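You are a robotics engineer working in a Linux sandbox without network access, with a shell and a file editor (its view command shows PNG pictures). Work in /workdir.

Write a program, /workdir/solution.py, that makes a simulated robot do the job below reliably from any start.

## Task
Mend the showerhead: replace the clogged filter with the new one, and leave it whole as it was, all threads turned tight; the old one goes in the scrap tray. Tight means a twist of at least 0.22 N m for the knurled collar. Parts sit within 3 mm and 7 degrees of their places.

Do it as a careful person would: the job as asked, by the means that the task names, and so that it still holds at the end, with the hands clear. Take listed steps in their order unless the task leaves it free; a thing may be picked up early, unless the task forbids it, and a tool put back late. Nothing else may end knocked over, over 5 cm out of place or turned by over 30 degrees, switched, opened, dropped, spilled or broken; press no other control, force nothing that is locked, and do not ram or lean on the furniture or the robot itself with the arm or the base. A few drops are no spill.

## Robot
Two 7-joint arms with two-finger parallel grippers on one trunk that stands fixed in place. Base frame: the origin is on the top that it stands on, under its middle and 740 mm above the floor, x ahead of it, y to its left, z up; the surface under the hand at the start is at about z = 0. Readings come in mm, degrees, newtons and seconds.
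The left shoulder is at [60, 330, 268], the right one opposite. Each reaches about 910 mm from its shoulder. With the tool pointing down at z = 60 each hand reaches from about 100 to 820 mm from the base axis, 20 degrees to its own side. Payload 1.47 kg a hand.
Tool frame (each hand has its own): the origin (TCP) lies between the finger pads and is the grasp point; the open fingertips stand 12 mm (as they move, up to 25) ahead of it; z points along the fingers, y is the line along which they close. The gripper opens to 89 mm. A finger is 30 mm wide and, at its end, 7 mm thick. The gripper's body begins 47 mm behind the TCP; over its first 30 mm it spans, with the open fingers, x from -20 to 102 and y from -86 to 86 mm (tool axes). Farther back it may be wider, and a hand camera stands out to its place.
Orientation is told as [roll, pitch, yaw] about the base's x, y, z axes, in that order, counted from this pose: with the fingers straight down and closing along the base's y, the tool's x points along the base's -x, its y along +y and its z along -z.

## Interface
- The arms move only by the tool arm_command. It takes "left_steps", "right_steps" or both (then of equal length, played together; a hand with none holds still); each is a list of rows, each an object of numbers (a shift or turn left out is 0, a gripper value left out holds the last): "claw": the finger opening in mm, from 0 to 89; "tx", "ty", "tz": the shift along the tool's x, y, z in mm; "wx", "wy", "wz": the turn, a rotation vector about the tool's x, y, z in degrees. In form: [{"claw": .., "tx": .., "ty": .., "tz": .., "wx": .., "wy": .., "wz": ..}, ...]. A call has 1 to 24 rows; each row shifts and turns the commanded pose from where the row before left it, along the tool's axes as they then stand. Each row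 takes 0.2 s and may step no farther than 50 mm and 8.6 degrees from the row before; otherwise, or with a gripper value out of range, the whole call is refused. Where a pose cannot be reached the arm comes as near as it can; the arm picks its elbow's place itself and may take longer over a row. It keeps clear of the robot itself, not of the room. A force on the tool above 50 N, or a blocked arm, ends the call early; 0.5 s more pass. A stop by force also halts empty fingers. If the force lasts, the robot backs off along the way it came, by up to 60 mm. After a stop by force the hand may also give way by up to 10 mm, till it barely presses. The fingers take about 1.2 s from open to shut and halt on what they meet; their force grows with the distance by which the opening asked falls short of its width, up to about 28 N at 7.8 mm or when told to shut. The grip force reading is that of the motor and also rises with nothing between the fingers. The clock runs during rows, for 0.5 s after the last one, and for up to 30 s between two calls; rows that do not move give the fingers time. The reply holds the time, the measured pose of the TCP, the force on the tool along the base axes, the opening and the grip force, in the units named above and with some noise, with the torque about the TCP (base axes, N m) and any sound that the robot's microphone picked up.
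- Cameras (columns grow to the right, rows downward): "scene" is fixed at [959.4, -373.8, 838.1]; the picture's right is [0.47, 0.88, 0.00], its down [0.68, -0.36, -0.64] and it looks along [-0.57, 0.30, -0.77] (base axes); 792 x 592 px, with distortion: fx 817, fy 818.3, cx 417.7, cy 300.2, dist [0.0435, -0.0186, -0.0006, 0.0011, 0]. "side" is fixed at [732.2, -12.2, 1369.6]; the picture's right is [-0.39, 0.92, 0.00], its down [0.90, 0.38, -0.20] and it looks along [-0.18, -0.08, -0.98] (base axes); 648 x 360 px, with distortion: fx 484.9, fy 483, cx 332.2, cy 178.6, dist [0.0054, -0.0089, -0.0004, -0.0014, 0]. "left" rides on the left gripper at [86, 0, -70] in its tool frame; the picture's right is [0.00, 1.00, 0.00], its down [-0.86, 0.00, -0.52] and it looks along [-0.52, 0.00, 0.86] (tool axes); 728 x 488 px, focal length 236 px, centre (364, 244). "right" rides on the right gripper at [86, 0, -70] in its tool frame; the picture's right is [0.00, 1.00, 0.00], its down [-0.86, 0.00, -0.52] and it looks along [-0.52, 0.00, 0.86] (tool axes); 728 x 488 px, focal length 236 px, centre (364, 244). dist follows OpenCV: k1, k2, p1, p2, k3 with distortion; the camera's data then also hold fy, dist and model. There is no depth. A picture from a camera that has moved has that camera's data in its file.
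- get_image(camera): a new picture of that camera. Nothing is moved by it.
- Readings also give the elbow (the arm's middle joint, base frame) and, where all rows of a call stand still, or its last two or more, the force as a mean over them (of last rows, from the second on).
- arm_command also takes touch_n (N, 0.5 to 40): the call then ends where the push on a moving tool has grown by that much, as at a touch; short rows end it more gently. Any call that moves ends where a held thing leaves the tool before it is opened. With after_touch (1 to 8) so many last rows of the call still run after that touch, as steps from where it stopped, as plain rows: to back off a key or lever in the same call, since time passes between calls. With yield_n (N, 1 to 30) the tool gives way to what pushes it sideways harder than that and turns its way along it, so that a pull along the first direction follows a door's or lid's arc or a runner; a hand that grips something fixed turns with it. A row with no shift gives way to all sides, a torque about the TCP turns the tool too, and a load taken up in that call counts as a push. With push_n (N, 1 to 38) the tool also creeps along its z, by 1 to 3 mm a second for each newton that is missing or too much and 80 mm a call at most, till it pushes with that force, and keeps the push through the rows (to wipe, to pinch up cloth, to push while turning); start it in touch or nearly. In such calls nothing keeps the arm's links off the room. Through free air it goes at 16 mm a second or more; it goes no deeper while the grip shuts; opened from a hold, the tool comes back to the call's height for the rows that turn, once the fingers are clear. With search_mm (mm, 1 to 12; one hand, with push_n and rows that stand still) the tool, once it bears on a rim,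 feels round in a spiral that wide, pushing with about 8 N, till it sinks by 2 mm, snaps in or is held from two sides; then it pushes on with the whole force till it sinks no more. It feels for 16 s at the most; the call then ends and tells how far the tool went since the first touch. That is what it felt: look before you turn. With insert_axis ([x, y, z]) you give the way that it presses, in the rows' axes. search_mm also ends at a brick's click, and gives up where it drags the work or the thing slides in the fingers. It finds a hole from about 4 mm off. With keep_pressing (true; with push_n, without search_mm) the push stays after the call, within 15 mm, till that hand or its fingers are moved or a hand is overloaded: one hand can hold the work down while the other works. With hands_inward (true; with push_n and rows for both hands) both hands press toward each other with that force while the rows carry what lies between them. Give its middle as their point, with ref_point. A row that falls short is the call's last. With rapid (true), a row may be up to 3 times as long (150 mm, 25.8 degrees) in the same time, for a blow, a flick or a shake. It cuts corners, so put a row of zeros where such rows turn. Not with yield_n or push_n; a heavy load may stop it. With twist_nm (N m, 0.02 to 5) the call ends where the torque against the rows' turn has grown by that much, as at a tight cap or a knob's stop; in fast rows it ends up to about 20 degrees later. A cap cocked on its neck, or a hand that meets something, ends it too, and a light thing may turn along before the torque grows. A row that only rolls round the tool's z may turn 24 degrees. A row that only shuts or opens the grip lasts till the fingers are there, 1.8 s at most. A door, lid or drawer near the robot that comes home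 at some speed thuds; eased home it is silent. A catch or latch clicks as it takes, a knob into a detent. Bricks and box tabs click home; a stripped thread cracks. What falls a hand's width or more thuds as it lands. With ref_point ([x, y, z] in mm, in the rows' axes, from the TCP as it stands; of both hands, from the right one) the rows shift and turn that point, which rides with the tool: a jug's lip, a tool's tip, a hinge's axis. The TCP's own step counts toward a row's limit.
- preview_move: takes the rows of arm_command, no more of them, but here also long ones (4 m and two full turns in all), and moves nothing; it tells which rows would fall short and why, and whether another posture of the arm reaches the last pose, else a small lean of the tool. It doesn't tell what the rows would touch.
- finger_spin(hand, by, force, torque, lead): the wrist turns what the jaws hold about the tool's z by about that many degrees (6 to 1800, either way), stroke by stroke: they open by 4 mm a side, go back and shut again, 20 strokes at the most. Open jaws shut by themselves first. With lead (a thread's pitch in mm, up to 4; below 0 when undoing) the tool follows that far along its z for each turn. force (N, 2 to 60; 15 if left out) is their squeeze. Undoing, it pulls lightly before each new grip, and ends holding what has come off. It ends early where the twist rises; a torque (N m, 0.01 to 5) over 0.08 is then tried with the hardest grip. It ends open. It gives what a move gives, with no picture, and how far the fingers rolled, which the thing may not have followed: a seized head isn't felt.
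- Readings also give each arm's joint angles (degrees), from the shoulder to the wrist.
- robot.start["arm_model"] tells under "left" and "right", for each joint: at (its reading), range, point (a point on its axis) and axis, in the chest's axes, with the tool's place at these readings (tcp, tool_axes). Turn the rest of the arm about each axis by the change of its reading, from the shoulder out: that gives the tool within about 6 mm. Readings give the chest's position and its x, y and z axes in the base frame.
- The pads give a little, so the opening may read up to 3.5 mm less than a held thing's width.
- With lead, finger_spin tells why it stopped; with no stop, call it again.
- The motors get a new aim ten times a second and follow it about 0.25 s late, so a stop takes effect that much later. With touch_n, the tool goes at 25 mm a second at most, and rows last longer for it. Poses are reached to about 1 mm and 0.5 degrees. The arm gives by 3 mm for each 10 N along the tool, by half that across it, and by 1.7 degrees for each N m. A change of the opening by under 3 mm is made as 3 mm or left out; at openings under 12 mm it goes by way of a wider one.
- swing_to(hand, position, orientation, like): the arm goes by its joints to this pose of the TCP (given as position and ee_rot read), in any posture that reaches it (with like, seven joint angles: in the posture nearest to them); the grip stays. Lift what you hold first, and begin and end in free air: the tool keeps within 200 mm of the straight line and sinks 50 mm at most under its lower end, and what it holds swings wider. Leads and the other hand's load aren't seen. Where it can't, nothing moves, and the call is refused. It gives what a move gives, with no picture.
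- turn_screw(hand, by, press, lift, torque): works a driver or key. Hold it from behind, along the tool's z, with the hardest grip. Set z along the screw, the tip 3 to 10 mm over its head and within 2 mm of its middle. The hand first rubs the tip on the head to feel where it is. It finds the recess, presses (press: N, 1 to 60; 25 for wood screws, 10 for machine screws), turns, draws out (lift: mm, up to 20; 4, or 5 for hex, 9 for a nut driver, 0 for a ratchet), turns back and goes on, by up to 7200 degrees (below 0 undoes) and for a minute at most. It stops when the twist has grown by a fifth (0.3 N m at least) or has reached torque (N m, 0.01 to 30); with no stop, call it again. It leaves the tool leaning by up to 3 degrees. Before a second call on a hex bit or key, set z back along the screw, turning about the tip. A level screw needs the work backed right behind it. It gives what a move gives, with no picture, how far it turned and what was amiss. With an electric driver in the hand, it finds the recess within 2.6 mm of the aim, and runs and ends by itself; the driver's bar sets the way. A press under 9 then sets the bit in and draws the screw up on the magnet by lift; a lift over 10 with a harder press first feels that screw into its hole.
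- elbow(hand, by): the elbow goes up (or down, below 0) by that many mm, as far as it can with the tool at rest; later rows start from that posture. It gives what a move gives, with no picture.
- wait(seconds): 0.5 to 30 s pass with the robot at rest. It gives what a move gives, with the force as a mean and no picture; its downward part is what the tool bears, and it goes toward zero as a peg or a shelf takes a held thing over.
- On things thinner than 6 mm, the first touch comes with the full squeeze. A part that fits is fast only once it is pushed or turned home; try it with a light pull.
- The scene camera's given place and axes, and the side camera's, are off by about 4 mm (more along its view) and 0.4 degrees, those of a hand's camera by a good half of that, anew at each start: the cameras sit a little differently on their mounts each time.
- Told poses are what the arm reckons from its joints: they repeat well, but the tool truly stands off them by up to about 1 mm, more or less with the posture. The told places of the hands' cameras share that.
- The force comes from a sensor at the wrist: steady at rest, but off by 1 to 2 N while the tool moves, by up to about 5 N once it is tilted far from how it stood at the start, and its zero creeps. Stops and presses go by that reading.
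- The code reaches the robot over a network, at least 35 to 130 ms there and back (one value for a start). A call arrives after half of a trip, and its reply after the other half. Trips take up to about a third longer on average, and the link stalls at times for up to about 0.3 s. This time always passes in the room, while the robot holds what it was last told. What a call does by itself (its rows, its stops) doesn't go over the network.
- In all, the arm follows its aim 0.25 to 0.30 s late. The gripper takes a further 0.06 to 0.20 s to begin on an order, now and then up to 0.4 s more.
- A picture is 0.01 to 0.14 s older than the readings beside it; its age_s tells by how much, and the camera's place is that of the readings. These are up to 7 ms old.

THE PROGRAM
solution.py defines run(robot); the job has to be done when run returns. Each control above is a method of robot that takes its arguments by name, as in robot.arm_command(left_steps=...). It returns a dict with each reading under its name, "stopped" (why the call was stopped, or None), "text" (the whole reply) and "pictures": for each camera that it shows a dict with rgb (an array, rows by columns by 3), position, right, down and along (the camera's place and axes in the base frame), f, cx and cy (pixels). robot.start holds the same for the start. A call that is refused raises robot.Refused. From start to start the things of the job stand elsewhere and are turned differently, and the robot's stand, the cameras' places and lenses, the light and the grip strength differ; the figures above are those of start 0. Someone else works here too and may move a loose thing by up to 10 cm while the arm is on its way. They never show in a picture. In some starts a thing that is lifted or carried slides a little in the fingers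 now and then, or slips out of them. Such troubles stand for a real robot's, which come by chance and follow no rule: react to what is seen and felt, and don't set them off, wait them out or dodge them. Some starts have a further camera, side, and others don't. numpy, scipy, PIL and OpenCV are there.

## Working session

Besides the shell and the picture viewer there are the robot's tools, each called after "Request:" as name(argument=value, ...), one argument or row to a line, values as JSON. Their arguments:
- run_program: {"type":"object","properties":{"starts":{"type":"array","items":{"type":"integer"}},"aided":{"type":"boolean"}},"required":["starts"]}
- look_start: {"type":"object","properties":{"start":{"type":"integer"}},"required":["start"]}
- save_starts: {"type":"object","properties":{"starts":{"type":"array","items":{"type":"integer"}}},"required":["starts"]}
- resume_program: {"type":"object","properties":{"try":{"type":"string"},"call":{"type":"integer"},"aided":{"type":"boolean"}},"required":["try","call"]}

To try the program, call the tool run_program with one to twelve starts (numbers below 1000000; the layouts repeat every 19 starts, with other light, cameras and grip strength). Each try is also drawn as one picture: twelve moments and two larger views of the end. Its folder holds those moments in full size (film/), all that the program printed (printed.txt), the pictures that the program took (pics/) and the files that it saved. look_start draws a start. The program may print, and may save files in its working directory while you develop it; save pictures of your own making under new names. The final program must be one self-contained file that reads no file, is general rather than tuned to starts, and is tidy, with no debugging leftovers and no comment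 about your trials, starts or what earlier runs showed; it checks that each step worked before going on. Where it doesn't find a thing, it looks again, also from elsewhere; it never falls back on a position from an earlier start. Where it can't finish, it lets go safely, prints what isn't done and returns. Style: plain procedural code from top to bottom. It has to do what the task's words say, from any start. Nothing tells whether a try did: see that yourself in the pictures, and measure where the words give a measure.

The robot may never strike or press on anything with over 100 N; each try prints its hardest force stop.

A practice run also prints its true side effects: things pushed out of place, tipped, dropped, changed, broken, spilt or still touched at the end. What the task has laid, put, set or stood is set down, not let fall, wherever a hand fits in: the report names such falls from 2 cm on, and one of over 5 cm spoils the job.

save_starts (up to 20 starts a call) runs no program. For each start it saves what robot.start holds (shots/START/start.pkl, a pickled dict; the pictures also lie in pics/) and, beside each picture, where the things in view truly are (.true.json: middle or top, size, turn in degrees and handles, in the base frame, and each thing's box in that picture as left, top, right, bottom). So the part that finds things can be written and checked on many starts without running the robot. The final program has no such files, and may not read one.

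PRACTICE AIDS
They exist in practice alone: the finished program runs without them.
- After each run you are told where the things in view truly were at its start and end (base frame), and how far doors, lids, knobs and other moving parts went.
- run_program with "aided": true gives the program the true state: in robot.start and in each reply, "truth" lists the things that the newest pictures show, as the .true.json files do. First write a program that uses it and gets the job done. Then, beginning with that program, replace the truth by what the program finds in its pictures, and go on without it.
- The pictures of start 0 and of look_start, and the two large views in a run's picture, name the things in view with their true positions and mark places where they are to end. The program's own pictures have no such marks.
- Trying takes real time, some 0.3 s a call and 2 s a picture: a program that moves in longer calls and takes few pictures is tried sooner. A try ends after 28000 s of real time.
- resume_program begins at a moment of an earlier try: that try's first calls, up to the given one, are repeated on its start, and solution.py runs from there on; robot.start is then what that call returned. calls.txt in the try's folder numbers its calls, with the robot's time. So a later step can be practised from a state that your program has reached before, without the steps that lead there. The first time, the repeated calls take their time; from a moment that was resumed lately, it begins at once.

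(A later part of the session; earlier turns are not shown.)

```bash
cd /workdir; cat tmp/src/10_head.py tmp/src/20_plan.py tmp/src/30_see.py
```

```text
"""Replace the showerhead's clogged filter. Lengths are in mm, angles in degrees, forces in N.

A pose is [x, y, z, roll, pitch, yaw] of the TCP in the base frame; a pitch above zero raises the hand's camera.
"""
from itertools import product
from types import SimpleNamespace

import cv2
import numpy as np
from scipy.optimize import least_squares
from scipy.spatial.transform import Rotation

UP = np.array([0.0, 0.0, 1.0])
TOOL_DOWN = np.diag([-1.0, 1.0, -1.0])
SHOULDER = {"left": np.array([60.0, 330.0, 268.0]), "right": np.array([60.0, -330.0, 268.0])}
OTHER = {"left": "right", "right": "left"}

# Maps of the table: corner, cell size and number of cells each way.
CORNER, CELL, CELLS = np.array([-900.0, -1100.0]), 4.0, 550
MARGINS = (3, 10, 22)
BLOCKED = 1000.0

# Colours as log(red / green) and log(blue / green) under a light that shows the mat in its own colour.
COLOURS = {"mat": (-0.23, -0.19), "grey": (0.0, 0.0), "wood": (0.21, -0.32), "red": (1.0, -0.06),
           "cream": (0.05, -0.09), "orange": (0.47, -0.45), "blue": [(-0.44, 0.43), (-0.25, 0.32)],
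           "brown": [(0.14, -0.18), (0.27, -0.19), (0.42, -0.26)]}

# The parts are round, and their heights count from their middles. width: between the pads; grip: where the fingertips
# reach down to; solids: (bore, radius, from, to); rings: the edges that show, (radius, height); paint: rings of its
# colour; dots: radii of the circles of holes on its top. In the showerhead, its middle is at the height entry as it
# meets the part below it, and at the height seat when it is home; there it shows from the height bare on.
FILTER = dict(radius=18, height=60, width=35, grip=9, entry=111, seat=74, bare=9, dots=[],
              solids=[(0, 17.5, -30, 22), (0, 5, 22, 30)],
              rings=[(16.8, 22), (17.4, 14.8), (17.8, -22.4), (18, -30), (4, 29.3)])
CAPS = [(11, 22), (17.8, 19), (17.8, -27), (2, 30), (5, 26), (13, -30), (9, -30), (4, -30)]
SHAPES = {
    "collar": SimpleNamespace(
        radius=29, height=20.5, width=57, grip=-7.5, entry=121.7, seat=79, bare=-11, colour=None, dots=[], paint=[],
        solids=[(26.2, 28.9, -10.2, 10.2), (22.5, 26.2, 8, 10.2)],
        rings=[(27.4, 10.2), (22.5, 10.2), (28.6, -9.9), (26.2, -10.2)]),
    "face": SimpleNamespace(
        radius=24.5, height=30.5, width=44, grip=-3.5, entry=121.3, seat=96.2, bare=-4, colour="grey",
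        dots=[5.05, 11.07, 17.06], paint=[(8, 15.2), (14, 15.2), (22, 8), (22, -4), (22, -15.2)],
        solids=[(0, 22.1, -11, 15.2), (0, 24.7, -15.2, -11)],
        rings=[(20.6, 14.9), (24.6, -10.9), (24.7, -14.8), (19, -15.2)]),
    "disc": SimpleNamespace(
        radius=18, height=9, width=35, grip=-3.5, entry=108.5, seat=101.5, bare=-5, colour="orange",
        dots=[12.7], paint=[(9, 4.5), (16.5, 4.5), (17.8, 0), (9, -4.5), (16.5, -4.5)],
        solids=[(0, 18, -4.5, 4.5)], rings=[(18, 4.2), (5.5, 3.5), (18, -4), (5.5, -3.5)]),
    "old filter": SimpleNamespace(colour="brown", paint=CAPS + [(17.5, 6), (17.5, -12)], **FILTER),
    "new filter": SimpleNamespace(colour="blue", paint=CAPS, **FILTER),
}
STACK = ("new filter", "disc", "face", "collar")
THREAD_START, THREAD_PITCH, STROKE_OPENING, TIGHT = 85, 2, 68, 0.4
PLATE_TOP, TRAY_FLOOR, TRAY_RIM, CLUTTER_TOP = 10, 4, 28, 265
SILL_TOP, WINDOW_DEPTH = 380, 70
LEAFLET_HALF_WIDTH, LEAFLET_HALF_DEPTH, LEAFLET_TOP, LEAFLET_SLOPE = 210, 96, 265, 1.73

job = SimpleNamespace()


class Trouble(Exception):
    """A step did not work, and may be tried again."""


class GiveUp(Exception):
    """The job cannot be finished."""


def unit(v):
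    return v / np.maximum(np.linalg.norm(v, axis=-1, keepdims=True), 1e-9)


def dot(a, b):
    return (a * b).sum(-1)


def heading(degrees):
    a = np.radians(degrees)
    return np.stack([np.cos(a), np.sin(a), 0 * a], -1)


def bearing(v):
    return np.degrees(np.arctan2(v[..., 1], v[..., 0]))


def wrapped(degrees):
    return (degrees + 180) % 360 - 180


def angle_between(a, b):
    return np.degrees(np.arccos(np.clip(dot(a, b), -1, 1)))


def turn(yaw):
    return Rotation.from_euler("z", yaw, degrees=True).as_matrix()


def tool_axes(pose):
    return Rotation.from_euler("xyz", np.asarray(pose)[..., 3:], degrees=True).as_matrix() @ TOOL_DOWN


def poses_at(points, pitch, yaw):
    return np.stack(np.broadcast_arrays(*np.atleast_2d(points).T, 0.0, pitch, yaw), -1)


def raised(pose, by):
    return pose + np.multiply.outer(by, [0, 0, 1, 0, 0, 0])


def ring(radius, z=0.0, count=16):
    return radius * heading(np.arange(count) * 360 / count) + z * UP


def spread(centre, reach, step, axes=np.eye(3)[:2]):
    """A square of points around a centre."""
    span = np.arange(-reach, reach + 0.1, step)
    return centre + np.stack(np.meshgrid(span, span), -1).reshape(-1, 2) @ axes


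def frame_of(axis, toward):
    """Axes whose z is the given axis and whose x points as nearly as it can toward a direction."""
    y = unit(np.cross(axis, toward + np.array([1e-4, 2e-4, 0])))
    return np.stack([np.cross(y, axis), y, axis], -1)


def body_points(name, axis, margin=0):
    """Points on the rims of a part, from its middle."""
    rims = [ring(radius + margin, z) for _, radius, *ends in SHAPES[name].solids for z in ends]
    return np.vstack(rims) @ frame_of(axis, UP).T


def support(name, axis):
    """How far a part reaches below its middle."""
    return -body_points(name, axis)[:, 2].min()


# ---------------------------------------------------------------- the robot's shape and the room around it

def fingertip(width):
    """How far the fingertips stand ahead of the TCP at this opening."""
    return np.sqrt(55 ** 2 - (width / 2 - 9) ** 2) - 30


def lowest_finger(pose, width):
    """The height of the fingers' lowest corner."""
    pitch = np.radians(pose[..., 4])
    return pose[..., 2] - fingertip(width) * np.cos(pitch) - 15 * abs(np.sin(pitch))


def clear_height(pose):
    """The height from which on a hand or its load passes over the parts near this pose."""
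    return np.where(np.linalg.norm(pose[..., :2] - job.head[:2], axis=-1) < 105, 128.0, 75.0)


def hand_boxes(width):
    """The hand as boxes (low corner, high corner) in the tool's axes: four for the fingers, two for their links."""
    half, end = width / 2, fingertip(width)
    boxes = []
    for x, inner, outer, back, front in ((15, half, half + 8, end - 18, end), (15, half, half + 14, end - 45, end - 18),
                                         (18, half * 0.8, max(58, half + 42), -90, end - 45)):
        boxes += [((-x, side * inner, back), (x, side * outer, front)) for side in (1, -1)]
    return boxes + [((-36, -58, -150), (36, 58, -55)), ((30, -16, -110), (104, 16, -58)),
                    ((-60, -22, -125), (-25, 22, -75)), ((-42, -42, -200), (42, 42, -150))]


def box_points(low, high, step=20):
    counts = [int(np.ceil(abs(b - a) / step)) + 1 for a, b in zip(low, high)]
    index = np.indices(counts).reshape(3, -1).T
    last = np.array(counts) - 1
    outside = ((index == 0) | (index == last)).any(1)
    return np.array(low) + index[outside] / last * (np.array(high) - low)


def ball_gaps(balls, others):
    """The distances between each of some balls (x, y, z, radius) and each of some others."""
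    gaps = np.linalg.norm(balls[..., None, :3] - others[:, :3], axis=-1)
    return gaps - balls[..., None, 3] - others[:, 3]


def arm_model(hand, poses):
    """For poses reached with the elbow up: the arm's balls, and its leeway to the joints' limits and the columns.

    The first ball is the elbow, the first five cover the upper arm, the next five the forearm, the rest the hand.
    """
    axes = tool_axes(poses)
    x, y, z = np.moveaxis(axes, -1, 0)
    centre = poses[:, :3] - 247 * z - SHOULDER[hand]
    wrist = centre
    for _ in range(5):
        out = unit(wrist * [1, 1, 0])
        across = np.cross(UP, out)
        span = np.linalg.norm(wrist, axis=1)
        fit = np.clip(span, 100, 648)
        upper = np.arctan2(dot(wrist, out), wrist[:, 2]) - np.arccos((fit ** 2 - 34716) / (595.4 * fit))
        fore = upper + np.arccos((fit ** 2 - 211967) / 209104) + np.radians(12.75)
        forearm = np.sin(fore)[:, None] * out + np.cos(fore)[:, None] * UP
        hinge = np.cross(forearm, z)
        bend = np.degrees(np.arctan2(dot(hinge, across), dot(forearm, z)))
        hinge = unit(hinge + 0.05 * across)
        offset = unit(np.cross(z, hinge))
        wrist = centre - 76 * offset
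    elbow, side = 297.7 * (np.sin(upper)[:, None] * out + np.cos(upper)[:, None] * UP), np.sign(SHOULDER[hand][1])
    outer, hinge = side * across, side * hinge
    balls = [(elbow, 58), (elbow + 85 * outer, 52), (0.65 * elbow, 60), (0.3 * elbow - 75 * outer, 52),
             (-75 * outer, 58), (wrist - 270 * forearm + 40 * outer, 68), (wrist - 190 * forearm, 55),
             (wrist - 100 * forearm + 45 * hinge, 52), (wrist + 55 * hinge, 55), (wrist - 25 * hinge, 55),
             (centre, 55), (centre + 80 * z, 52), (centre + 155 * z, 72), (centre + 220 * z, 62),
             (centre + 175 * z + 45 * y, 45), (centre + 175 * z - 45 * y, 45), (centre + 172 * z + 85 * x, 30)]
    balls = np.stack([np.c_[p + SHOULDER[hand], np.full(len(p), r)] for p, r in balls], 1)
    columns = [[*shoulder[:2], height, 62] for shoulder in SHOULDER.values() for height in (30, 80, 130, 180, 230)]
    columns = np.array(columns + [[*SHOULDER[OTHER[hand]][:2], 250, 105]])
    leeway = [(640 - span) / 2, (span - 140) / 2, (166 - angle_between(x, offset)) / 3, 2 * (bend - 4),
              165 - np.abs(bearing(out)), 120 - np.degrees(upper), (60 + np.degrees(upper)) / 3, dot(wrist, out) - 100,
              ball_gaps(balls[:, 10:], columns).min((1, 2)) / 2]
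    return balls, np.min(leeway, axis=0)


def cell_of(points):
    return np.clip(np.rint((np.asarray(points)[..., :2] - CORNER) / CELL).astype(np.int32), 0, CELLS - 1)


def map_at(grid, points):
    cell = cell_of(points)
    return grid[cell[..., 0], cell[..., 1]]


def cell_centres():
    return (CORNER + CELL * np.indices((CELLS, CELLS)).transpose(1, 2, 0)).astype(np.float32)


def grown(grid, by):
    size = 2 * int(np.ceil(by / CELL)) + 1
    return cv2.dilate(grid, cv2.getStructuringElement(cv2.MORPH_ELLIPSE, (size, size)))


def in_axes_of(place, points):
    """Coordinates of points along and across a thing that stands at place = (x, y, yaw)."""
    local = (points[..., :2] - place[:2]) @ turn(place[2])[:2, :2]
    return local[..., 0], local[..., 1]


def stand_heights():
    """Heights of the robot's own mast and columns."""
    x, y = cell_centres().transpose(2, 0, 1)
    heights = 70.0 * (np.hypot(x, y) < 47)
    heights[(x > -108) & (x < 70) & (abs(y) < 29)] = 116
    pole = (x < 22) & (x > -260) & (abs(y) < 23)
    heights[pole] = np.maximum(heights, 116 + (22 - x) / 0.26)[pole]
    for shoulder in SHOULDER.values():
        away = np.hypot(x - shoulder[0], y - shoulder[1])
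        heights[(x > -45) & (x < 60) & (abs(y - shoulder[1]) < 30)] = 75
        heights[away < 65] = np.maximum(heights, 12)[away < 65]
        heights[away < 50] = 200
    return heights.astype(np.float32)


def set_room(heights):
    """Keeps the heights of what stands fixed, grown by each margin."""
    job.room = {m: grown(np.where(heights > 0, heights + m, 0).astype(np.float32), m) for m in MARGINS + (55,)}


def height_map(margin, skip):
    """The room's heights with the showerhead, the tray and the loose parts put in, but for those in skip."""
    posts = []
    if job.head is not None and "head" not in skip:
        filled = any(part.where == "head" for part in job.parts.values())
        posts = [(job.head, 32, 112 if filled else 82)] + [(job.head, 65, PLATE_TOP)] * (margin > MARGINS[0])
    for name, part in job.parts.items():
        if part.where in ("table", "tray") and name not in skip:
            posts += [(centre, radius, top) for centre, radius, top in outline_posts(name, part)]
    heights = job.room[margin].copy()
    for centre, radius, top in posts:
        (i, j), n = cell_of(centre), int((radius + margin) / CELL) + 1
        patch = np.s_[max(i - n, 0):i + n + 1, max(j - n, 0):j + n + 1]
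        inside = np.linalg.norm(job.cells[patch] - centre[:2], axis=-1) < radius + margin
        heights[patch] = np.maximum(heights[patch], inside * (top + margin))
    if job.tray is not None:
        (i, j), n = cell_of(job.tray), int((85 + margin) / CELL)
        patch = np.s_[max(i - n, 0):i + n + 1, max(j - n, 0):j + n + 1]
        u, v = in_axes_of(job.tray, job.cells[patch])
        rim = abs(np.maximum(abs(u) - 63, abs(v) - 48)) < 2 + margin
        heights[patch] = np.maximum(heights[patch], rim * (TRAY_RIM + margin))
    return heights


def outline_posts(name, part):
    """Upright cylinders (middle, radius, top) that cover a part however it lies."""
    shape = SHAPES[name]
    upright = abs(part.axis[2])
    lying = np.sqrt(max(0, 1 - upright ** 2))
    top = part.centre[2] + upright * shape.height / 2 + lying * shape.radius
    reach = lying * max(shape.height / 2 - shape.radius / 2, 0) * unit(part.axis * [1, 1, 0])
    return [(part.centre + side * reach, shape.radius + 3 * lying, top) for side in (1, -1)]


def pose_costs(hand, poses, width, skip=(), load=None):
    """0 for poses with plenty of room, more for tight ones, BLOCKED for any that hit something or are out of reach."""
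    poses = np.atleast_2d(poses)
    balls, leeway = arm_model(hand, poses)
    costs = np.where(leeway < 0, BLOCKED, np.clip(16 - leeway, 0, None) / 4)
    links = balls[:, 5:11]
    costs[(links[..., 2] < np.maximum(map_at(job.room[55], links), 75)).any(1)] = BLOCKED
    inside = map_at(job.inside, balls[:, 8:]).min(1)
    costs += 3 * (inside < 30) + BLOCKED * (inside < -120)
    if job.wall is not None:
        over_sill = balls[..., 2] - balls[..., 3] > SILL_TOP
        gap = (job.wall[3] - balls[..., :3] @ job.wall[:3] - balls[..., 3] + WINDOW_DEPTH * over_sill).min(1)
        costs += np.clip(45 - gap, 0, None) / 4 + BLOCKED * (gap < 0)
    live = np.flatnonzero(costs < BLOCKED)
    boxes = [box_points(*box) for box in hand_boxes(width)] + ([load] if load is not None else [])
    fingers = sum(len(points) for points in boxes[:4])
    points = poses[live, None, :3] + np.vstack(boxes) @ tool_axes(poses[live]).transpose(0, 2, 1)
    cell, z = cell_of(points), points[..., 2]
    costs[live] += BLOCKED * ((z[:, :fingers] < -2).any(1) | (z[:, fingers:] < 5).any(1))
    for margin, cost in zip(MARGINS, (BLOCKED, 4, 1)):
        heights = height_map(margin, skip)[cell[..., 0], cell[..., 1]]
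        costs[live] += cost * ((heights > 0) & (z < heights)).any(1)
    return np.minimum(costs, BLOCKED)


def arm_gaps(hand, poses, other_poses):
    """The least distance between this arm at any of the poses and the other arm, for each of its poses."""
    mine = arm_model(hand, np.atleast_2d(poses))[0].reshape(-1, 4)
    return np.array([ball_gaps(balls, mine).min() for balls in arm_model(OTHER[hand], np.atleast_2d(other_poses))[0]])


def between(corners, step, degrees):
< truncated lines 329-500 >
...rm(shade)
            along = off @ unit(shade)
            across = (dot(off, off) - along ** 2) / (0.055 + 0.08 * strength) ** 2
            misfit = np.minimum(misfit, across + (along / (0.055 + 0.22 * strength)) ** 2)
        darkest = {"cream": -0.3, "grey": -1.0}.get(colour, -1.6)
        view.colours[colour] = (np.exp(-misfit / 2) * np.clip((view.light - darkest) / 0.3, 0, 1)).astype(np.float32)
    return view.colours[colour]


def top_view(views, colour, z, near, reach):
    """Maps of a colour at the height z, within reach of a place: its mean over the views, and its highest value."""
    (i0, j0), (i1, j1) = cell_of(np.array(near[:2]) - reach), cell_of(np.array(near[:2]) + reach)
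    patch = np.s_[i0:i1 + 1, j0:j1 + 1]
    points = np.dstack([job.cells[patch], np.full_like(job.cells[patch][..., 0], z)])
    total, count, highest = np.zeros((3, CELLS, CELLS), np.float32)
    for view in views:
        pixels, seen = in_sight(view, points)
        value = sample(colour_map(view, colour), pixels) * seen
        total[patch] += value
        count[patch] += seen
        highest[patch] = np.maximum(highest[patch], value)
    return (total + 0.06) / (count + 0.2), highest


def match(views, layers, near, reach, step, yaws):
    """The place (x, y, yaw) where layers of (colour, points at one height, weight) fit best, and their score."""
    size = reach + max(np.abs(points[:, :2]).max() for _, points, _ in layers)
    maps = {key: top_view(views, *key, near, size)[0] for key in {(colour, p[0, 2]) for colour, p, _ in layers}}
    span = np.arange(-reach, reach + 1, step)
    places = np.stack(np.meshgrid(near[0] + span, near[1] + span, yaws), -1).reshape(-1, 3)
    places = places[map_at(job.inside, places) > 30]
    steps = np.array([step, step, yaws[1] - yaws[0] if len(yaws) > 1 else 0])
    for _ in range(4):
        along, across, scores = heading(places[:, 2]), heading(places[:, 2] + 90), 0
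        for colour, points, weight in layers:
            for x, y, z in points:
                scores += weight / len(points) * map_at(maps[colour, z], places + x * along + y * across)
        best = places[np.argsort(-scores)[:12]]
        steps = steps / 2
        places = (best[:, None] + (np.indices((5, 5, 5)).reshape(3, -1).T - 2) * steps).reshape(-1, 3)
    return best[0], scores.max()


def rectangle(half_x, half_y, z, step):
    points = box_points((-half_x, -half_y, -step), (half_x, half_y, step), step)
    return points[points[:, 2] == 0] + z * UP


def find_head(views):
    layers = [("wood", ring(43, PLATE_TOP, 24), 0.4), ("grey", np.vstack([ring(6, 111, 4), ring(15, 111, 8)]), 0.3),
              ("mat", ring(82, 0, 24), 0.3)]
    place, score = match(views, layers, (350, 0), 800, 10, [0])
    return place * [1, 1, 0] if score > 0.45 else None


def find_tray(views, near=(350, 0), reach=800):
    layers = [("red", rectangle(60, 45, TRAY_RIM, 12), 0.5), ("red", rectangle(54, 39, 0, 12), 0.5),
              ("red", rectangle(70, 55, TRAY_RIM, 12), -0.3), ("red", rectangle(68, 53, 0, 12), -0.3)]
    place, score = match(views, layers, near, reach, 16, np.arange(0, 180, 20))
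    return place if score > 0.3 else None


def find_leaflet(views):
    inside, outside = np.arange(-200, 201, 25), [-228, 228]
    layers = [("mat", np.c_[inside, np.full(len(inside), -LEAFLET_HALF_DEPTH - 14), 0 * inside], 0.25),
              ("mat", leaflet_points(inside, [10]), -0.25)]
    for z in (10, 70, 135, 200, 255):
        layers += [("cream", leaflet_points(inside, [z]), 0.15), ("cream", leaflet_points(outside, [z]), -0.06)]
    place, score = match(views, layers, (200, 0), 750, 30, np.arange(0, 360, 10))
    return place if score > 0.35 else None


def map_table(views):
    """Adds the mat that the views show to what is known of it, and maps how far inside its outline each cell lies."""
    job.mat |= top_view(views, "mat", 0, (200, 0), 1100)[1] > 0.6
    mat = 1 - grown(1 - job.mat.astype(np.uint8), 8)
    labels = cv2.connectedComponents(grown(mat, 40))[1]
    own = (labels == np.bincount(labels[mat > 0]).argmax()) & (mat > 0)
    table = np.zeros((CELLS, CELLS), np.uint8)
    cv2.fillConvexPoly(table, cv2.convexHull(cv2.findNonZero(own.astype(np.uint8))), 1)
    within, beyond = (cv2.distanceTransform(area, cv2.DIST_L2, 5) for area in (table, 1 - table))
    job.inside = CELL * (within - beyond)


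def map_obstacles():
    """Works out what stands in the way: the leaflet, the wall along the table's edge behind it, and anything tall
    that may stand where neither mat nor a known thing was seen."""
    heights = stand_heights()
    if job.leaflet is not None:
        across, back = in_axes_of(job.leaflet, job.cells)
        board = (abs(across) < LEAFLET_HALF_WIDTH + 5) & (abs(back) < LEAFLET_HALF_DEPTH + 4)
        slope = np.clip((back + LEAFLET_HALF_DEPTH + 6) * LEAFLET_SLOPE, 0, LEAFLET_TOP + 4)
        heights = np.maximum(heights, board * slope).astype(np.float32)
        normals = heading(job.leaflet[2] + np.arange(60, 121))
        edges = (job.cells[abs(job.inside) < 6] @ normals[:, :2].T).max(0)
        nearest = np.argmin(edges - normals @ job.leaflet)
        job.wall = np.r_[normals[nearest], edges[nearest]]
    parts = [(part.centre, 60) for part in job.parts.values() if part.where == "table"]
    for thing, radius in [(job.head, 105), (job.tray, 110)] + parts:
        if thing is not None:
            job.mat |= np.linalg.norm(job.cells - thing[:2], axis=-1) < radius
    explained = job.mat | (grown(heights, 30) > 0) | (job.inside < 0)
    clutter = grown(1 - grown(explained.astype(np.uint8), 12), 16) > 0
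    set_room(np.maximum(heights, CLUTTER_TOP * clutter).astype(np.float32))


def unhidden(shape, points, eye):
    """Which points of a part, in its own axes, the part itself leaves in sight from the eye."""
    rays = eye - points
    rise = np.where(abs(rays[:, 2]) < 1e-6, 1e-6, rays[:, 2])
    clear = np.ones(len(points), bool)
    for bore, radius, low, high in shape.solids:
        ends = np.sort([(low + 1 - points[:, 2]) / rise, (high - 1 - points[:, 2]) / rise], axis=0).clip(0, 1)
        nearest = np.clip(-dot(points[:, :2], rays[:, :2]) / dot(rays[:, :2], rays[:, :2]), *ends)
        radii = np.linalg.norm(points[:, :2] + np.vstack([nearest, ends])[..., None] * rays[:, :2], axis=-1)
        clear &= (radii.min(0) > radius - 0.5) | (radii.max(0) < bore + 0.3) | (ends[1] <= ends[0])
    return clear


def outline(name, centre, axis, eye, spacing):
    """What shows of a part: points on its edges, the edges' directions, and points of its colour."""
    shape, frame = SHAPES[name], frame_of(axis, eye - centre)
    eye = (eye - centre) @ frame
    points = [ring(radius, z, int(6.3 * (radius + 5) / spacing)) for radius, z in shape.rings]
    directions = [unit(np.cross(UP, p)) for p in points]
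    for _, radius, low, high in shape.solids:
        if eye[0] > radius:
            graze = np.degrees(np.arccos(radius / eye[0]))
            heights = np.arange(low + spacing / 2, high, 2 * spacing)[:, None] * UP
            points += [radius * heading(side * graze) + heights for side in (1, -1)]
            directions += [UP + 0 * heights] * 2
    points, directions = np.vstack(points), np.vstack(directions)
    paint = np.vstack([np.zeros((0, 3))] + [ring(radius, z, 12) for radius, z in shape.paint])
    clear = unhidden(shape, points, eye)
    sunk = job.parts[name].where == "head" and abs(axis[2]) > 0.75
    if sunk and (name != "face" or job.parts["collar"].where == "head"):
        clear &= points[:, 2] * np.sign(axis[2]) > shape.bare
    return points[clear] @ frame.T, directions[clear] @ frame.T, paint[unhidden(shape, paint, eye)] @ frame.T


def edge_normals(view, points, directions):
    pixels, seen = in_sight(view, points)
    along = unit(project(view, points + 0.1 * directions)[0] - pixels)
    return pixels, along[..., ::-1] * [1, -1], seen


def shows_dots(view, name, centre, axis):
    return bool(SHAPES[name].dots) and angle_between(axis, unit(view.eye - centre)) < 62


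def dottedness(view, name, centres, axis):
    """How clearly the circles of dots show on a part's top, from 0 to 1."""
    shape, frame = SHAPES[name], frame_of(axis, view.eye - centres[0])
    on, off = (np.vstack([ring(radius + shift, shape.height / 2, 29) for radius in shape.dots]) @ frame.T
               for shift in (0, -3))
    on, off = (np.minimum(sample(view.dark, project(view, centres[:, None] + p)[0]), 0.4).mean(1) for p in (on, off))
    return np.clip((on - off) / 0.12, 0, 1)


def part_scores(view, name, centres, axis, spacing=4.0):
    """How well the picture shows the part at each of the centres, from 0 to about 1."""
    points, directions, paint = outline(name, centres.mean(0), axis, view.eye, spacing)
    pixels, normals, seen = edge_normals(view, centres[:, None] + points, directions)
    edges, (nx, ny) = sample(view.edges, pixels), np.moveaxis(normals, -1, 0)
    agreement = (edges[..., 0] * (nx * nx - ny * ny) + edges[..., 1] * 2 * nx * ny) * seen
    scores = agreement.sum(1) / np.maximum(seen.sum(1), 0.6 * len(points) + 0.1)
    if "filter" in name and job.parts[name].where != "hand":
        nipple = points @ axis > 22.5
        scores += 0.3 * (agreement - 0.2 * seen)[:, nipple].sum(1) / max(nipple.sum(), 20 / spacing)
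    if shows_dots(view, name, centres.mean(0), axis):
        scores = 0.65 * scores + 0.35 * dottedness(view, name, centres, axis)
    if len(paint):
        pixels, seen = in_sight(view, centres[:, None] + paint)
        coloured = (sample(colour_map(view, SHAPES[name].colour), pixels) * seen).sum(1)
        least = 0.3 if view.wary else 1 if job.parts[name].where == "hand" else 0.7
        scores *= np.clip(least + 1.5 * coloured / np.maximum(seen.sum(1), 0.5 * len(paint)), 0, 1)
    return scores


def edge_marks(view, name, centre, axis, reach):
    """Points of a part's outline with the pixels of the edges near them, the edges' normals and their weights."""
    points, directions, _ = outline(name, centre, axis, view.eye, 1.5)
    pixels, normals, seen = edge_normals(view, centre + points, directions)
    offsets = np.arange(-reach - 1, reach + 1.1, 0.5)
    profile = sample(view.rgb, pixels[:, None] + offsets[:, None] * normals[:, None])
    slope, offsets = np.linalg.norm(profile[:, 2:] - profile[:, :-2], axis=-1), offsets[1:-1]
    peaks = (slope[:, 1:-1] >= slope[:, :-2]) & (slope[:, 1:-1] > slope[:, 2:])
    merit = peaks * slope[:, 1:-1] / (slope[:, 1:-1] + 10) * np.exp(-(offsets[1:-1] / reach) ** 2)
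    rows, best = np.arange(len(points)), merit.argmax(1) + 1
    before, at, after = (slope[rows, best + i] for i in (-1, 0, 1))
    shift = offsets[best] + np.clip(0.25 * (after - before) / np.maximum(2 * at - before - after, 1e-3), -0.3, 0.3)
    return points, pixels + shift[:, None] * normals, normals, seen * peaks.any(1) * at / (at + 12)


def dot_marks(view, name, centre, axis):
    """The same for the dark dots on the top of the face or the disc, each taken to lie on one of its circles."""
    shape, top = SHAPES[name], centre + axis * SHAPES[name].height / 2
    if not shows_dots(view, name, centre, axis):
        return np.zeros((0, 3)), np.zeros((0, 2)), np.zeros((0, 2)), np.zeros(0)
    rim = project(view, top + ring(shape.dots[-1] + 3) @ frame_of(axis, view.eye - centre).T)[0]
    dark = view.dark * cv2.fillConvexPoly(np.zeros(view.dark.shape, np.uint8), np.int32(np.rint(rim)), 1)
    dark = np.maximum(dark - max(0.15, 0.5 * dark.max()), 0)
    count, labels = cv2.connectedComponents((dark > 0).astype(np.uint8), connectivity=4)
    rows, columns = np.nonzero(dark)
    mass, u, v = (np.bincount(labels[rows, columns], dark[rows, columns] * a, count)[1:] for a in (1, columns, rows))
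    pixels = np.c_[u / mass, v / mass]
    rays = np.c_[(pixels - (view.cx, view.cy)) / (view.fx, view.fy), np.ones(len(pixels))] @ view.axes
    spots = view.eye - top + rays * (dot(top - view.eye, axis) / dot(rays, axis))[:, None]
    off = abs(np.linalg.norm(spots, axis=1)[:, None] - shape.dots)
    points = top + unit(spots) * np.array(shape.dots)[off.argmin(1), None]
    _, normals, seen = edge_normals(view, points, unit(np.cross(axis, spots)))
    return points - centre, pixels, normals, 2.5 * seen * (off.min(1) < 2)


def refine(view, name, centre, axis, give, frame=np.eye(3)):
    """Draws a part's pose onto the picture's edges. give: how far it may shift and turn on the frame's axes."""
    def moved(change):
        change = change * give
        return centre + frame @ change[:3], Rotation.from_rotvec(frame @ change[3:], degrees=True)

    def misfit(change):
        middle, rotation = moved(change)
        off = weights * dot(project(view, middle + rotation.apply(points))[0] - pixels, normals)
        return np.r_[off / np.sqrt(np.sqrt(1 + (off / outlier) ** 4)), 1.5 * change]

    change = np.zeros(6)
    for reach, outlier in ((4, 1.6), (3, 1), (2, 0.6), (2, 0.4)):
        middle, rotation = moved(change)
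        pose = view, name, middle, rotation.apply(axis)
        points, pixels, normals, weights = map(np.concatenate, zip(edge_marks(*pose, reach), dot_marks(*pose)))
        points = rotation.inv().apply(points)
        change = least_squares(misfit, change, max_nfev=8).x
    middle, rotation = moved(change)
    return middle, rotation.apply(axis)


def best_fit(view, name, guesses, give, frame=np.eye(3), near=None, rough=False):
    """Of guesses (centres, axis), the pose that the picture bears out best: (score, centre, axis).

    A pose loses score by turning the part over, and the more so if the view does not show the collar's lip well.
    With near, it also loses by its distance from that point and by any smaller turn. Rough guesses get a second round.
    """
    def scores(centres, axis, spacing):
        turned = angle_between(axis, known)
        loss = overturn * (turned > 120)
        if near is not None:
            loss += 0.006 * np.linalg.norm(centres - near, axis=1) + 0.004 * min(turned, 180 - turned)
        return part_scores(view, name, centres, axis, spacing) - loss

    def best_of(guesses):
        rated = [(scores(centres, axis, 4), centres, axis) for centres, axis in guesses]
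        rated.sort(key=lambda item: -item[0].max())
        return [(centres[each.argmax()], axis) for each, centres, axis in rated]

    middle, known = part_pose(name)
    overturn = 0.3 if name == "collar" and not 0.35 < abs(unit(view.eye - middle) @ known) < 0.93 else 0.04
    ranked = best_of(guesses)
    if rough:
        ranked = best_of((spread(centre, 7.5, 1.5), way * frame_of(axis, UP) @ lean) for centre, axis in ranked[:14]
                         for lean in [UP] + tilted([10], 6) for way in (1, -1))
    fits = [refine(view, name, centre, axis, np.array(give), frame) for centre, axis in ranked[:5 + 3 * rough]]
    return max(((scores(centre[None], axis, 2)[0], centre, axis) for centre, axis in fits), key=lambda item: item[0])
```

```bash
cd /workdir; cat tmp/src/40_move.py tmp/src/50_find.py
```

```text
# ---------------------------------------------------------------- moving the arms

def tool_pose(hand):
    """The measured pose, with its yaw counted on from the one last asked for."""
    pose = np.array([*job.reading[hand + "_position"], *job.reading[hand + "_ee_rot"]], float)
    if hand in job.aim:
        pose[5] = job.aim[hand][5] + wrapped(pose[5] - job.aim[hand][5])
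    return pose


def part_pose(name):
    """A part's middle and axis in the base frame, also while it is held."""
    part = job.parts[name]
    if part.where != "hand":
        return part.centre, part.axis
    pose = tool_pose(part.hand)
    return pose[:3] + tool_axes(pose) @ part.centre, tool_axes(pose) @ part.axis


def held_by(hand):
    return next((name for name, part in job.parts.items() if part.where == "hand" and part.hand == hand), None)


def leave(name, where):
    """Notes that a part is no longer in the hand."""
    part = job.parts[name]
    part.centre, part.axis = part_pose(name)
    part.where, part.misses, part.searches = where, [], 0


def lose(name, why):
    """Gives a part up for lost, so that it is looked for anew, and raises Trouble."""
    part = job.parts[name]
    part.where, part.misses = "lost", part.misses + [part.centre]
    raise Trouble(f"the {name} {why}")


def call(control, **arguments):
    try:
        reply = getattr(job.robot, control)(**arguments)
    except job.robot.Refused as refusal:
        raise Trouble(f"the robot refused a call: {refusal}")
    if control != "preview_move":
        job.reading.update((key, value) for key, value in reply.items() if key.startswith(("left_", "right_")))
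    return reply


def rows_along(poses):
    """Rows from pose to pose. Shifts count in tenths of a millimetre, so each row makes up for the one before it."""
    rows, place = [], poses[0][:3]
    for a, b in zip(poses, poses[1:]):
        axes = tool_axes(a)
        shift = np.round((b[:3] - place) @ axes, 1)
        place = place + axes @ shift
        step = [*shift, *Rotation.from_matrix(axes.T @ tool_axes(b)).as_rotvec(degrees=True)]
        rows.append(dict(zip(("tx", "ty", "tz", "wx", "wy", "wz"), map(float, step))))
    return rows


def check_hold(hand):
    """Raises Trouble if the part that the hand held has left it; low down, the jaws may have shut on another one."""
    name, pose = held_by(hand), tool_pose(hand)
    if name and job.reading[hand + "_width"] < job.parts[name].width - 6:
        call("wait", seconds=2)
        width = job.parts[name].width = job.reading[hand + "_width"]
        if width < 4 or lowest_finger(pose, width) < clear_height(pose) - 12:
            leave(name, "lost")
            set_jaws(hand, opening_for(name))
            lose(name, "slipped out of the fingers")


def move(hand, *corners, claw=None, step=40, **options):
    """Sets the jaws, then goes in straight lines through the corners. True if a touch or twist, as asked, ended it."""
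    corners = np.array([job.aim[hand], *corners], float)
    corners[:, 5] = np.unwrap(corners[:, 5], period=360)
    poses = np.vstack([corners[0], between(corners, step, 8.2)])
    for first in range(0, len(poses) - 1, 23):
        path = poses[first:first + 24]
        rows = ([{"claw": float(claw)}] if claw and not first else []) + rows_along(path)
        reply = call("arm_command", **{hand + "_steps": rows}, **options)
        stopped, short = reply["stopped"] or "", any("out of reach" in key for key in reply)
        job.aim[hand] = path[-1]
        if "row's line" in stopped:
            line = np.vstack([path[0], between(path, 0.2, 0.2)])
            job.aim[hand] = line[np.argmin(np.linalg.norm(line - tool_pose(hand), axis=1))]
        elif stopped or short:
            job.aim[hand] = tool_pose(hand)
        check_hold(hand)
        if "was asked" in stopped or "amount asked" in stopped:
            return True
        if stopped or short:
            raise Trouble(f"the {hand} arm was held up: {stopped or 'out of reach'}")
    return False


def set_jaws(hand, opening):
    call("arm_command", **{hand + "_steps": [{"claw": float(opening)}]})
    return job.reading[hand + "_width"]


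def raise_elbow(hand):
    """Puts the elbow up, where the routes take it to be, if it has strayed."""
    if np.linalg.norm(job.reading[hand + "_elbow"] - arm_model(hand, job.aim[hand][None])[0][0, 0, :3]) > 70:
        call("elbow", hand=hand, by=200)
        job.aim[hand] = tool_pose(hand)
        check_hold(hand)


def objection(hand, route):
    """What the robot has against a route, if anything."""
    dense = np.vstack([route[0], between(route, 10, 4)])
    some = dense[np.unique(np.linspace(0, len(dense) - 1, 25).round().astype(int))]
    text = call("preview_move", **{hand + "_steps": rows_along(some)})["text"]
    return "" if "every row is in reach" in text else text


def follow(hand, route):
    """Takes a route through free air, with a short halt at each corner."""
    corners = [route[0]] + [b for a, b in zip(route, route[1:]) if abs(b - a).max() > 0.01]
    step = 25 if held_by(hand) else 40
    move(hand, *between(np.repeat(corners, 2, axis=0), step - 0.1, 8)[len(corners) > 1:], step=step)
    job.aim[hand] = job.aim[hand] + 0.4 * (tool_pose(hand) - job.aim[hand])


def lookouts(hand, target):
    """Poses high over the table with the hand's camera toward a point, and what speaks against each."""
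    places = spread(SHOULDER[hand] * [1, 1, 0], 650, 50)
    places = places[map_at(job.inside, places) > -40]
    poses = np.vstack([poses_at(places + z * UP, 0, bearing(target - places)) for z in (340, 420)])
    costs = pose_costs(hand, poses, 89) + np.linalg.norm(poses[:, :3] - job.aim[hand][:3], axis=1) / 150
    costs += np.clip(360 - np.linalg.norm((poses[:, :3] - SHOULDER[hand])[:, :2], axis=1), 0, None) / 25
    costs += np.clip(60 - np.sign(SHOULDER[hand][1]) * poses[:, 1], 0, None) / 25
    return poses[costs < BLOCKED], costs[costs < BLOCKED]


def make_way(hand, path):
    """Takes the idle hand away from a path of the other one, if there is a way."""
    raise_elbow(hand)
    poses, costs = lookouts(hand, job.head if job.head is not None else path[-1][:3])
    gaps = arm_gaps(OTHER[hand], path, poses)
    costs = costs + np.clip(200 - gaps, 0, None) / 20 + BLOCKED * (gaps < 30)
    for _ in range(6):
        if costs.min(initial=BLOCKED) < BLOCKED:
            pose = poses[costs.argmin()]
            for route in plan_routes(hand, pose, job.reading[hand + "_width"], mind_other=True)[:2]:
                if not objection(hand, route):
                    return follow(hand, route)
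            costs += 20 * (np.linalg.norm((poses - pose)[:, :2], axis=1) < 120)


def travel(hand, goal, then=None):
    """Takes the hand to a pose in free air by a clear route; the other arm makes way, also for the pose after it."""
    raise_elbow(hand)
    name, load, then = held_by(hand), None, goal if then is None else then
    if name:
        load = job.parts[name].centre + body_points(name, job.parts[name].axis)
    for route in plan_routes(hand, goal, job.reading[hand + "_width"], load)[:4]:
        onward = route + [np.r_[then[:5], route[-1][5]]]
        path, against = between(onward, 50, 25), objection(hand, onward)
        if "other arm" in against or arm_gaps(hand, path, job.aim[OTHER[hand]])[0] < 20:
            make_way(OTHER[hand], path)
            against = objection(hand, onward)
        if not against:
            follow(hand, route)
            return raise_elbow(hand)
    job.unreached[hand].append(then)
    raise Trouble(f"the {hand} hand finds no way to {goal.round()}")


def look_toward(hand, target):
    """Takes the hand to a high place from which its camera sees a point well; it stays put if there is none."""
    poses, costs = lookouts(hand, target)
    costs += abs(np.linalg.norm((poses[:, :3] - target)[:, :2], axis=1) - 180) / 40
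    costs += np.clip(60 - arm_gaps(OTHER[hand], job.aim[OTHER[hand]], poses), 0, None) / 10
    for i in np.argsort(costs)[:3]:
        try:
            return travel(hand, poses[i])
        except Trouble:
            continue


def rise(hand):
    """Takes the hand straight up until it and what it holds are clear of the parts."""
    pose = job.aim[hand]
    lowest = lowest_finger(pose, job.reading[hand + "_width"])
    if held_by(hand):
        centre, axis = part_pose(held_by(hand))
        lowest = min(lowest, centre[2] - support(held_by(hand), axis))
    if lowest < clear_height(pose):
        move(hand, raised(pose, clear_height(pose) - lowest), step=15)


# ---------------------------------------------------------------- finding things

def look_around(subject=None):
    views = [look(camera, subject) for camera in job.cameras]
    map_table(views)
    return views


def somewhere(near, reach):
    """A point of the table, picked by chance."""
    places = spread(near * [1, 1, 0], reach, reach / 5)
    return places[np.argmax((map_at(job.inside, places) > 60) + job.dice.random(len(places)))]


def survey(start):
    """Finds the showerhead, the tray and the leaflet, from as many places as it takes."""
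    first = [make_view(camera, picture) for camera, picture in start["pictures"].items()]
    map_table(first)
    job.head, job.leaflet = find_head(first), find_leaflet(first)
    map_obstacles()
    for attempt in range(6):
        for hand, shoulder in SHOULDER.items():
            look_toward(hand, somewhere(shoulder * [6, 0.5, 0], 350) if attempt else shoulder * [2, 0.3, 0])
        views = first + look_around()
        job.head, job.tray, job.leaflet = find_head(views), find_tray(views), find_leaflet(views)
        map_obstacles()
        if job.head is not None and job.tray is not None:
            for name in ("collar", "face", "disc", "old filter"):
                job.parts[name].centre = seat_of(name)
            return
    raise GiveUp(f"the {'showerhead' if job.head is None else 'scrap tray'} was not found")


def seat_of(name):
    return job.head + (job.collar_height if name == "collar" else SHAPES[name].seat) * UP


def floor_at(point):
    """What a part at this point would lie on: (its name, its height)."""
    along, across = in_axes_of(job.tray, point)
    if abs(along) < 63 and abs(across) < 48:
        return "tray", TRAY_FLOOR
    return "table", PLATE_TOP * (np.linalg.norm((point - job.head)[:2]) < 58)


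def tilted(tilts, count):
    return [np.cos(np.radians(t)) * UP + np.sin(np.radians(t)) * h for t in tilts for h in ring(1, 0, count)]


def resting_poses(name, point, reach, step, axes=None):
    """Guesses (centres, axis) for a part on the floor near a point: standing, upside down or lying."""
    axes = axes or [UP] + [-UP] * (name != "disc") + tilted([96 if name == "face" else 90], 16)
    floor = point * [1, 1, 0] + floor_at(point)[1] * UP
    return [(spread(floor + support(name, axis) * UP, reach, step), axis) for axis in axes]


def poses_on_head(name):
    """Guesses for a part on the showerhead: at its seat, and otherwise too high, leaning, across it or upside down."""
    seat = seat_of(name)
    places = np.vstack([spread(seat + z * UP, 9, 3) for z in np.arange(0, 135 - SHAPES[name].seat, 4)])
    crooked = [(places, axis) for axis in [UP] + tilted([15, 30], 8)]
    if "filter" in name:
        across = np.vstack([spread(job.head + z * UP, 18, 3) for z in (94, 98, 102)])
        crooked += [(across, axis) for axis in tilted([50, 70, 90, 115], 14)]
        crooked += [(spread(seat - z * UP, 3, 1), -UP) for z in (0, 8)]
    return [(spread(seat, 3, 0.75), UP)], crooked


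def poses_on_table(name, reach):
    """Guesses for a part within reach of its place: at rest, and otherwise leaning, if anything is there to lean on."""
    centre, leaning = job.parts[name].centre, []
    if map_at(height_map(22, (name,)), spread(centre, 16, 16)).any():
        leaning = resting_poses(name, centre, reach, 3, tilted([18, 40, 62] + [118, 160] * (name != "disc"), 12))
    return resting_poses(name, centre, reach, 2), leaning


def sight(name, hand, reach, least=0.3):
    """Measures a part in a close picture, as at rest or else as lying crooked; it is lost if it scores below least.

    A small reach only refines its pose.
    """
    part, view = job.parts[name], close_look(hand, name)
    view.wary, on_head = least > 0.3, part.where == "head"
    wide = on_head or reach > 8
    if on_head:
        guesses, crooked = poses_on_head(name)
    elif wide:
        guesses, crooked = poses_on_table(name, reach)
    else:
        guesses = [(spread(part.centre, reach, 1), way * part.axis) for way in (1, -1)]
    score, centre, axis = best_fit(view, name, guesses, (3, 3, 0.4, 1, 1, 6), near=None if wide else part.centre)
    if wide and score < (0.8 if on_head else 0.65):
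        other = best_fit(view, name, crooked + guesses, (4, 4, 4, 8, 8, 8), rough=score < 0.45 and "filter" in name)
        if other[0] > max(score + (0.1 if on_head else 0.17), 0.6 if on_head and "filter" in name else 0.4):
            score, centre, axis = other
    if score < least:
        if wide:
            lose(name, "is not where it was expected")
        return
    part.centre, part.axis = centre, -axis if name == "disc" and axis[2] < 0 else axis
    if not on_head:
        part.where = floor_at(centre)[0]


def likely_places(view, name, near, count):
    """The places of the table where this picture shows most of a part's colour, those near a point first."""
    shape = SHAPES[name]
    cue = cv2.GaussianBlur(top_view([view], shape.colour, 0.6 * shape.height, (250, 0), 950)[1], (0, 0), 10 / CELL)
    cue *= (job.inside > 0) & (stand_heights() < 60)
    if near is not None:
        cue /= 1 + (np.linalg.norm(job.cells - near[:2], axis=-1) / 350) ** 2
    peaks = (cue >= grown(cue, 28)) & (cue > 0.03)
    return [np.r_[place, 0] for place in job.cells[peaks][np.argsort(-cue[peaks])[:count]]]


def spot_part(name, views, near):
    """The place where the pictures together show a part best: (score, centre, axis)."""
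    part, found = job.parts[name], [(0, None, None)]
    for view in views:
        for place in likely_places(view, name, near, 5):
            guesses = resting_poses(name, place, 21, 3)
            scores = [part_scores(view, name, centres, axis, 6) for centres, axis in guesses]
            best = np.argmax([s.max() for s in scores])
            centre, axis = guesses[best][0][scores[best].argmax()], guesses[best][1]
            if scores[best].max() > 0.2:
                axis = -axis if name == "collar" and axis[2] < -0.9 else axis
                misses = sum(np.linalg.norm(centre - miss) < 20 for miss in part.misses)
                each = [part_scores(other, name, spread(centre, 12, 2), axis).max() for other in views
                        if in_sight(other, spread(centre, 10, 10))[1].mean() > 0.7]
                found.append((sum(each) / (len(each) + 0.5) * 0.7 ** misses, centre, axis))
    return max(found, key=lambda item: item[0])


def inspect(name, least):
    """Whether a part shows, to a hand that goes close above it, at the place where it is taken to be."""
    part, yaws, options = job.parts[name], np.arange(0, 360, 20), []
    for hand in [job.hand] if part.where == "head" else SHOULDER:
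        for ahead, up in ((0, 25), (0, 80), (60, 50)):
            poses = poses_at(part.centre + ahead * heading(yaws), 0, yaws)
            poses[:, 2] = clear_height(poses) + up
            costs = pose_costs(hand, poses, 76) + (ahead + up) / 10 + 2 * (hand != job.hand)
            costs += abs(wrapped(yaws - job.aim[hand][5] - 100 * (part.searches - 1))) / 60
            if part.where != "head" and clear_height(part.centre) > 100:
                costs += abs(wrapped(yaws - bearing(job.head - part.centre))) / 30
            options.append((costs.min(), hand, poses[costs.argmin()]))
    _, hand, pose = min(options, key=lambda option: option[0])
    misses = part.misses + [part.centre]
    try:
        set_jaws(hand, 76)
        travel(hand, pose)
        sight(name, hand, 24, least)
    except Trouble:
        part.where, part.misses = "lost", misses
    return part.where != "lost"


def search(name):
    """Looks for a lost part, on the showerhead and on the table, from new places each time, until it shows."""
    part = job.parts[name]
    near = part.misses[0] if part.misses else None
    while part.searches < 12:
        attempt, part.searches = part.searches, part.searches + 1
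        if attempt % 4 < 2 and part.misses and np.linalg.norm((near - job.head)[:2]) < 150:
            part.where, part.centre, part.axis = "head", seat_of(name), UP
            if inspect(name, 0.6 if name == "collar" and attempt % 4 == 0 else 0.42):
                return
        for hand in SHOULDER if attempt else ():
            look_toward(hand, somewhere(job.head if near is None else near, 60 * attempt))
        score, centre, axis = spot_part(name, look_around(name), near)
        if score > (0.3 if attempt < 3 else 0.22):
            part.where, part.centre, part.axis = floor_at(centre)[0], centre, axis
            if not part.misses or inspect(name, 0.45 if attempt < 6 else 0.35):
                return map_obstacles()
    raise GiveUp(f"the {name} was not found")


def check_grip(name, view):
    """Measures how a part sits in the fingers, where it may have slid or turned. False if it does not show there."""
    part = job.parts[name]
    centre, axis, across = view.tcp + view.tool @ part.centre, view.tool @ part.axis, view.tool[:, 1]
    ray = unit(centre - view.eye)
    places = np.vstack([spread(centre - drop * UP, 1, 0.5, view.tool.T[:2]) for drop in np.arange(-2, 12, 0.7)])
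    sunk = best_fit(view, name, [(places, axis)], (1, 2, 3, 0.1, 0.1, 0.1), view.tool, centre)
    places = centre + np.outer(np.arange(-16, 16.1, 0.8), np.cross(ray, across))
    places = np.vstack([places + depth * ray for depth in range(-15, 16, 3)])
    axes = Rotation.from_rotvec(np.outer(np.arange(-48, 49, 4), across), degrees=True).apply(axis)
    turned = best_fit(view, name, [(places, a) for a in axes], (3, 2, 3, 0.1, 5, 0.1), view.tool, centre)
    score, centre, axis = turned if turned[0] > sunk[0] + 0.04 else sunk
    if score > 0.35:
        part.centre, part.axis = (centre - view.tcp) @ view.tool, squared_up(name, axis @ view.tool)
    return score > 0.35


def calibrate():
    """Measures the showerhead's axis from several sides, and with it where the working hand's camera truly sits."""
    hand, terms, measured, views = job.hand, [], [], []
    set_jaws(hand, 76)
    for z, yaw in [(160, job.view_yaws[0])] + [(120, yaw) for yaw in np.linspace(*job.view_yaws, 4)]:
        pose = poses_at(job.head + z * UP, 0, yaw)[0]
        if not views:
            travel(hand, pose)
        elif move(hand, raised(pose, job.aim[hand][2] - z), pose, step=10, touch_n=8):
            raise Trouble("the fingers met something at the showerhead")
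        views.append(close_look(hand, "face"))
        guesses = [(spread(seat_of("face"), 18, 1.5), UP)]
        score, centre, _ = best_fit(views[-1], "face", guesses, (4, 4, 4, 0.1, 0.1, 0.1))
        if score < 0.35:
            raise Trouble("the spray face does not show from close by")
        terms.append(np.c_[np.eye(3)[:, :2], -views[-1].tool])
        measured.append(centre - SHAPES["face"].seat * UP)
        job.head = centre * [1, 1, 0]
    x, y, *error = np.linalg.lstsq(np.vstack(terms[1:]), np.concatenate(measured[1:]), rcond=None)[0]
    job.head, job.mount[hand] = np.array([x, y, 0]), (job.mount[hand][0] + error, job.mount[hand][1])
    for name, part in job.parts.items():
        if part.where == "head":
            part.centre = seat_of(name)
    rise(hand)
    map_table(views)
    map_obstacles()
```

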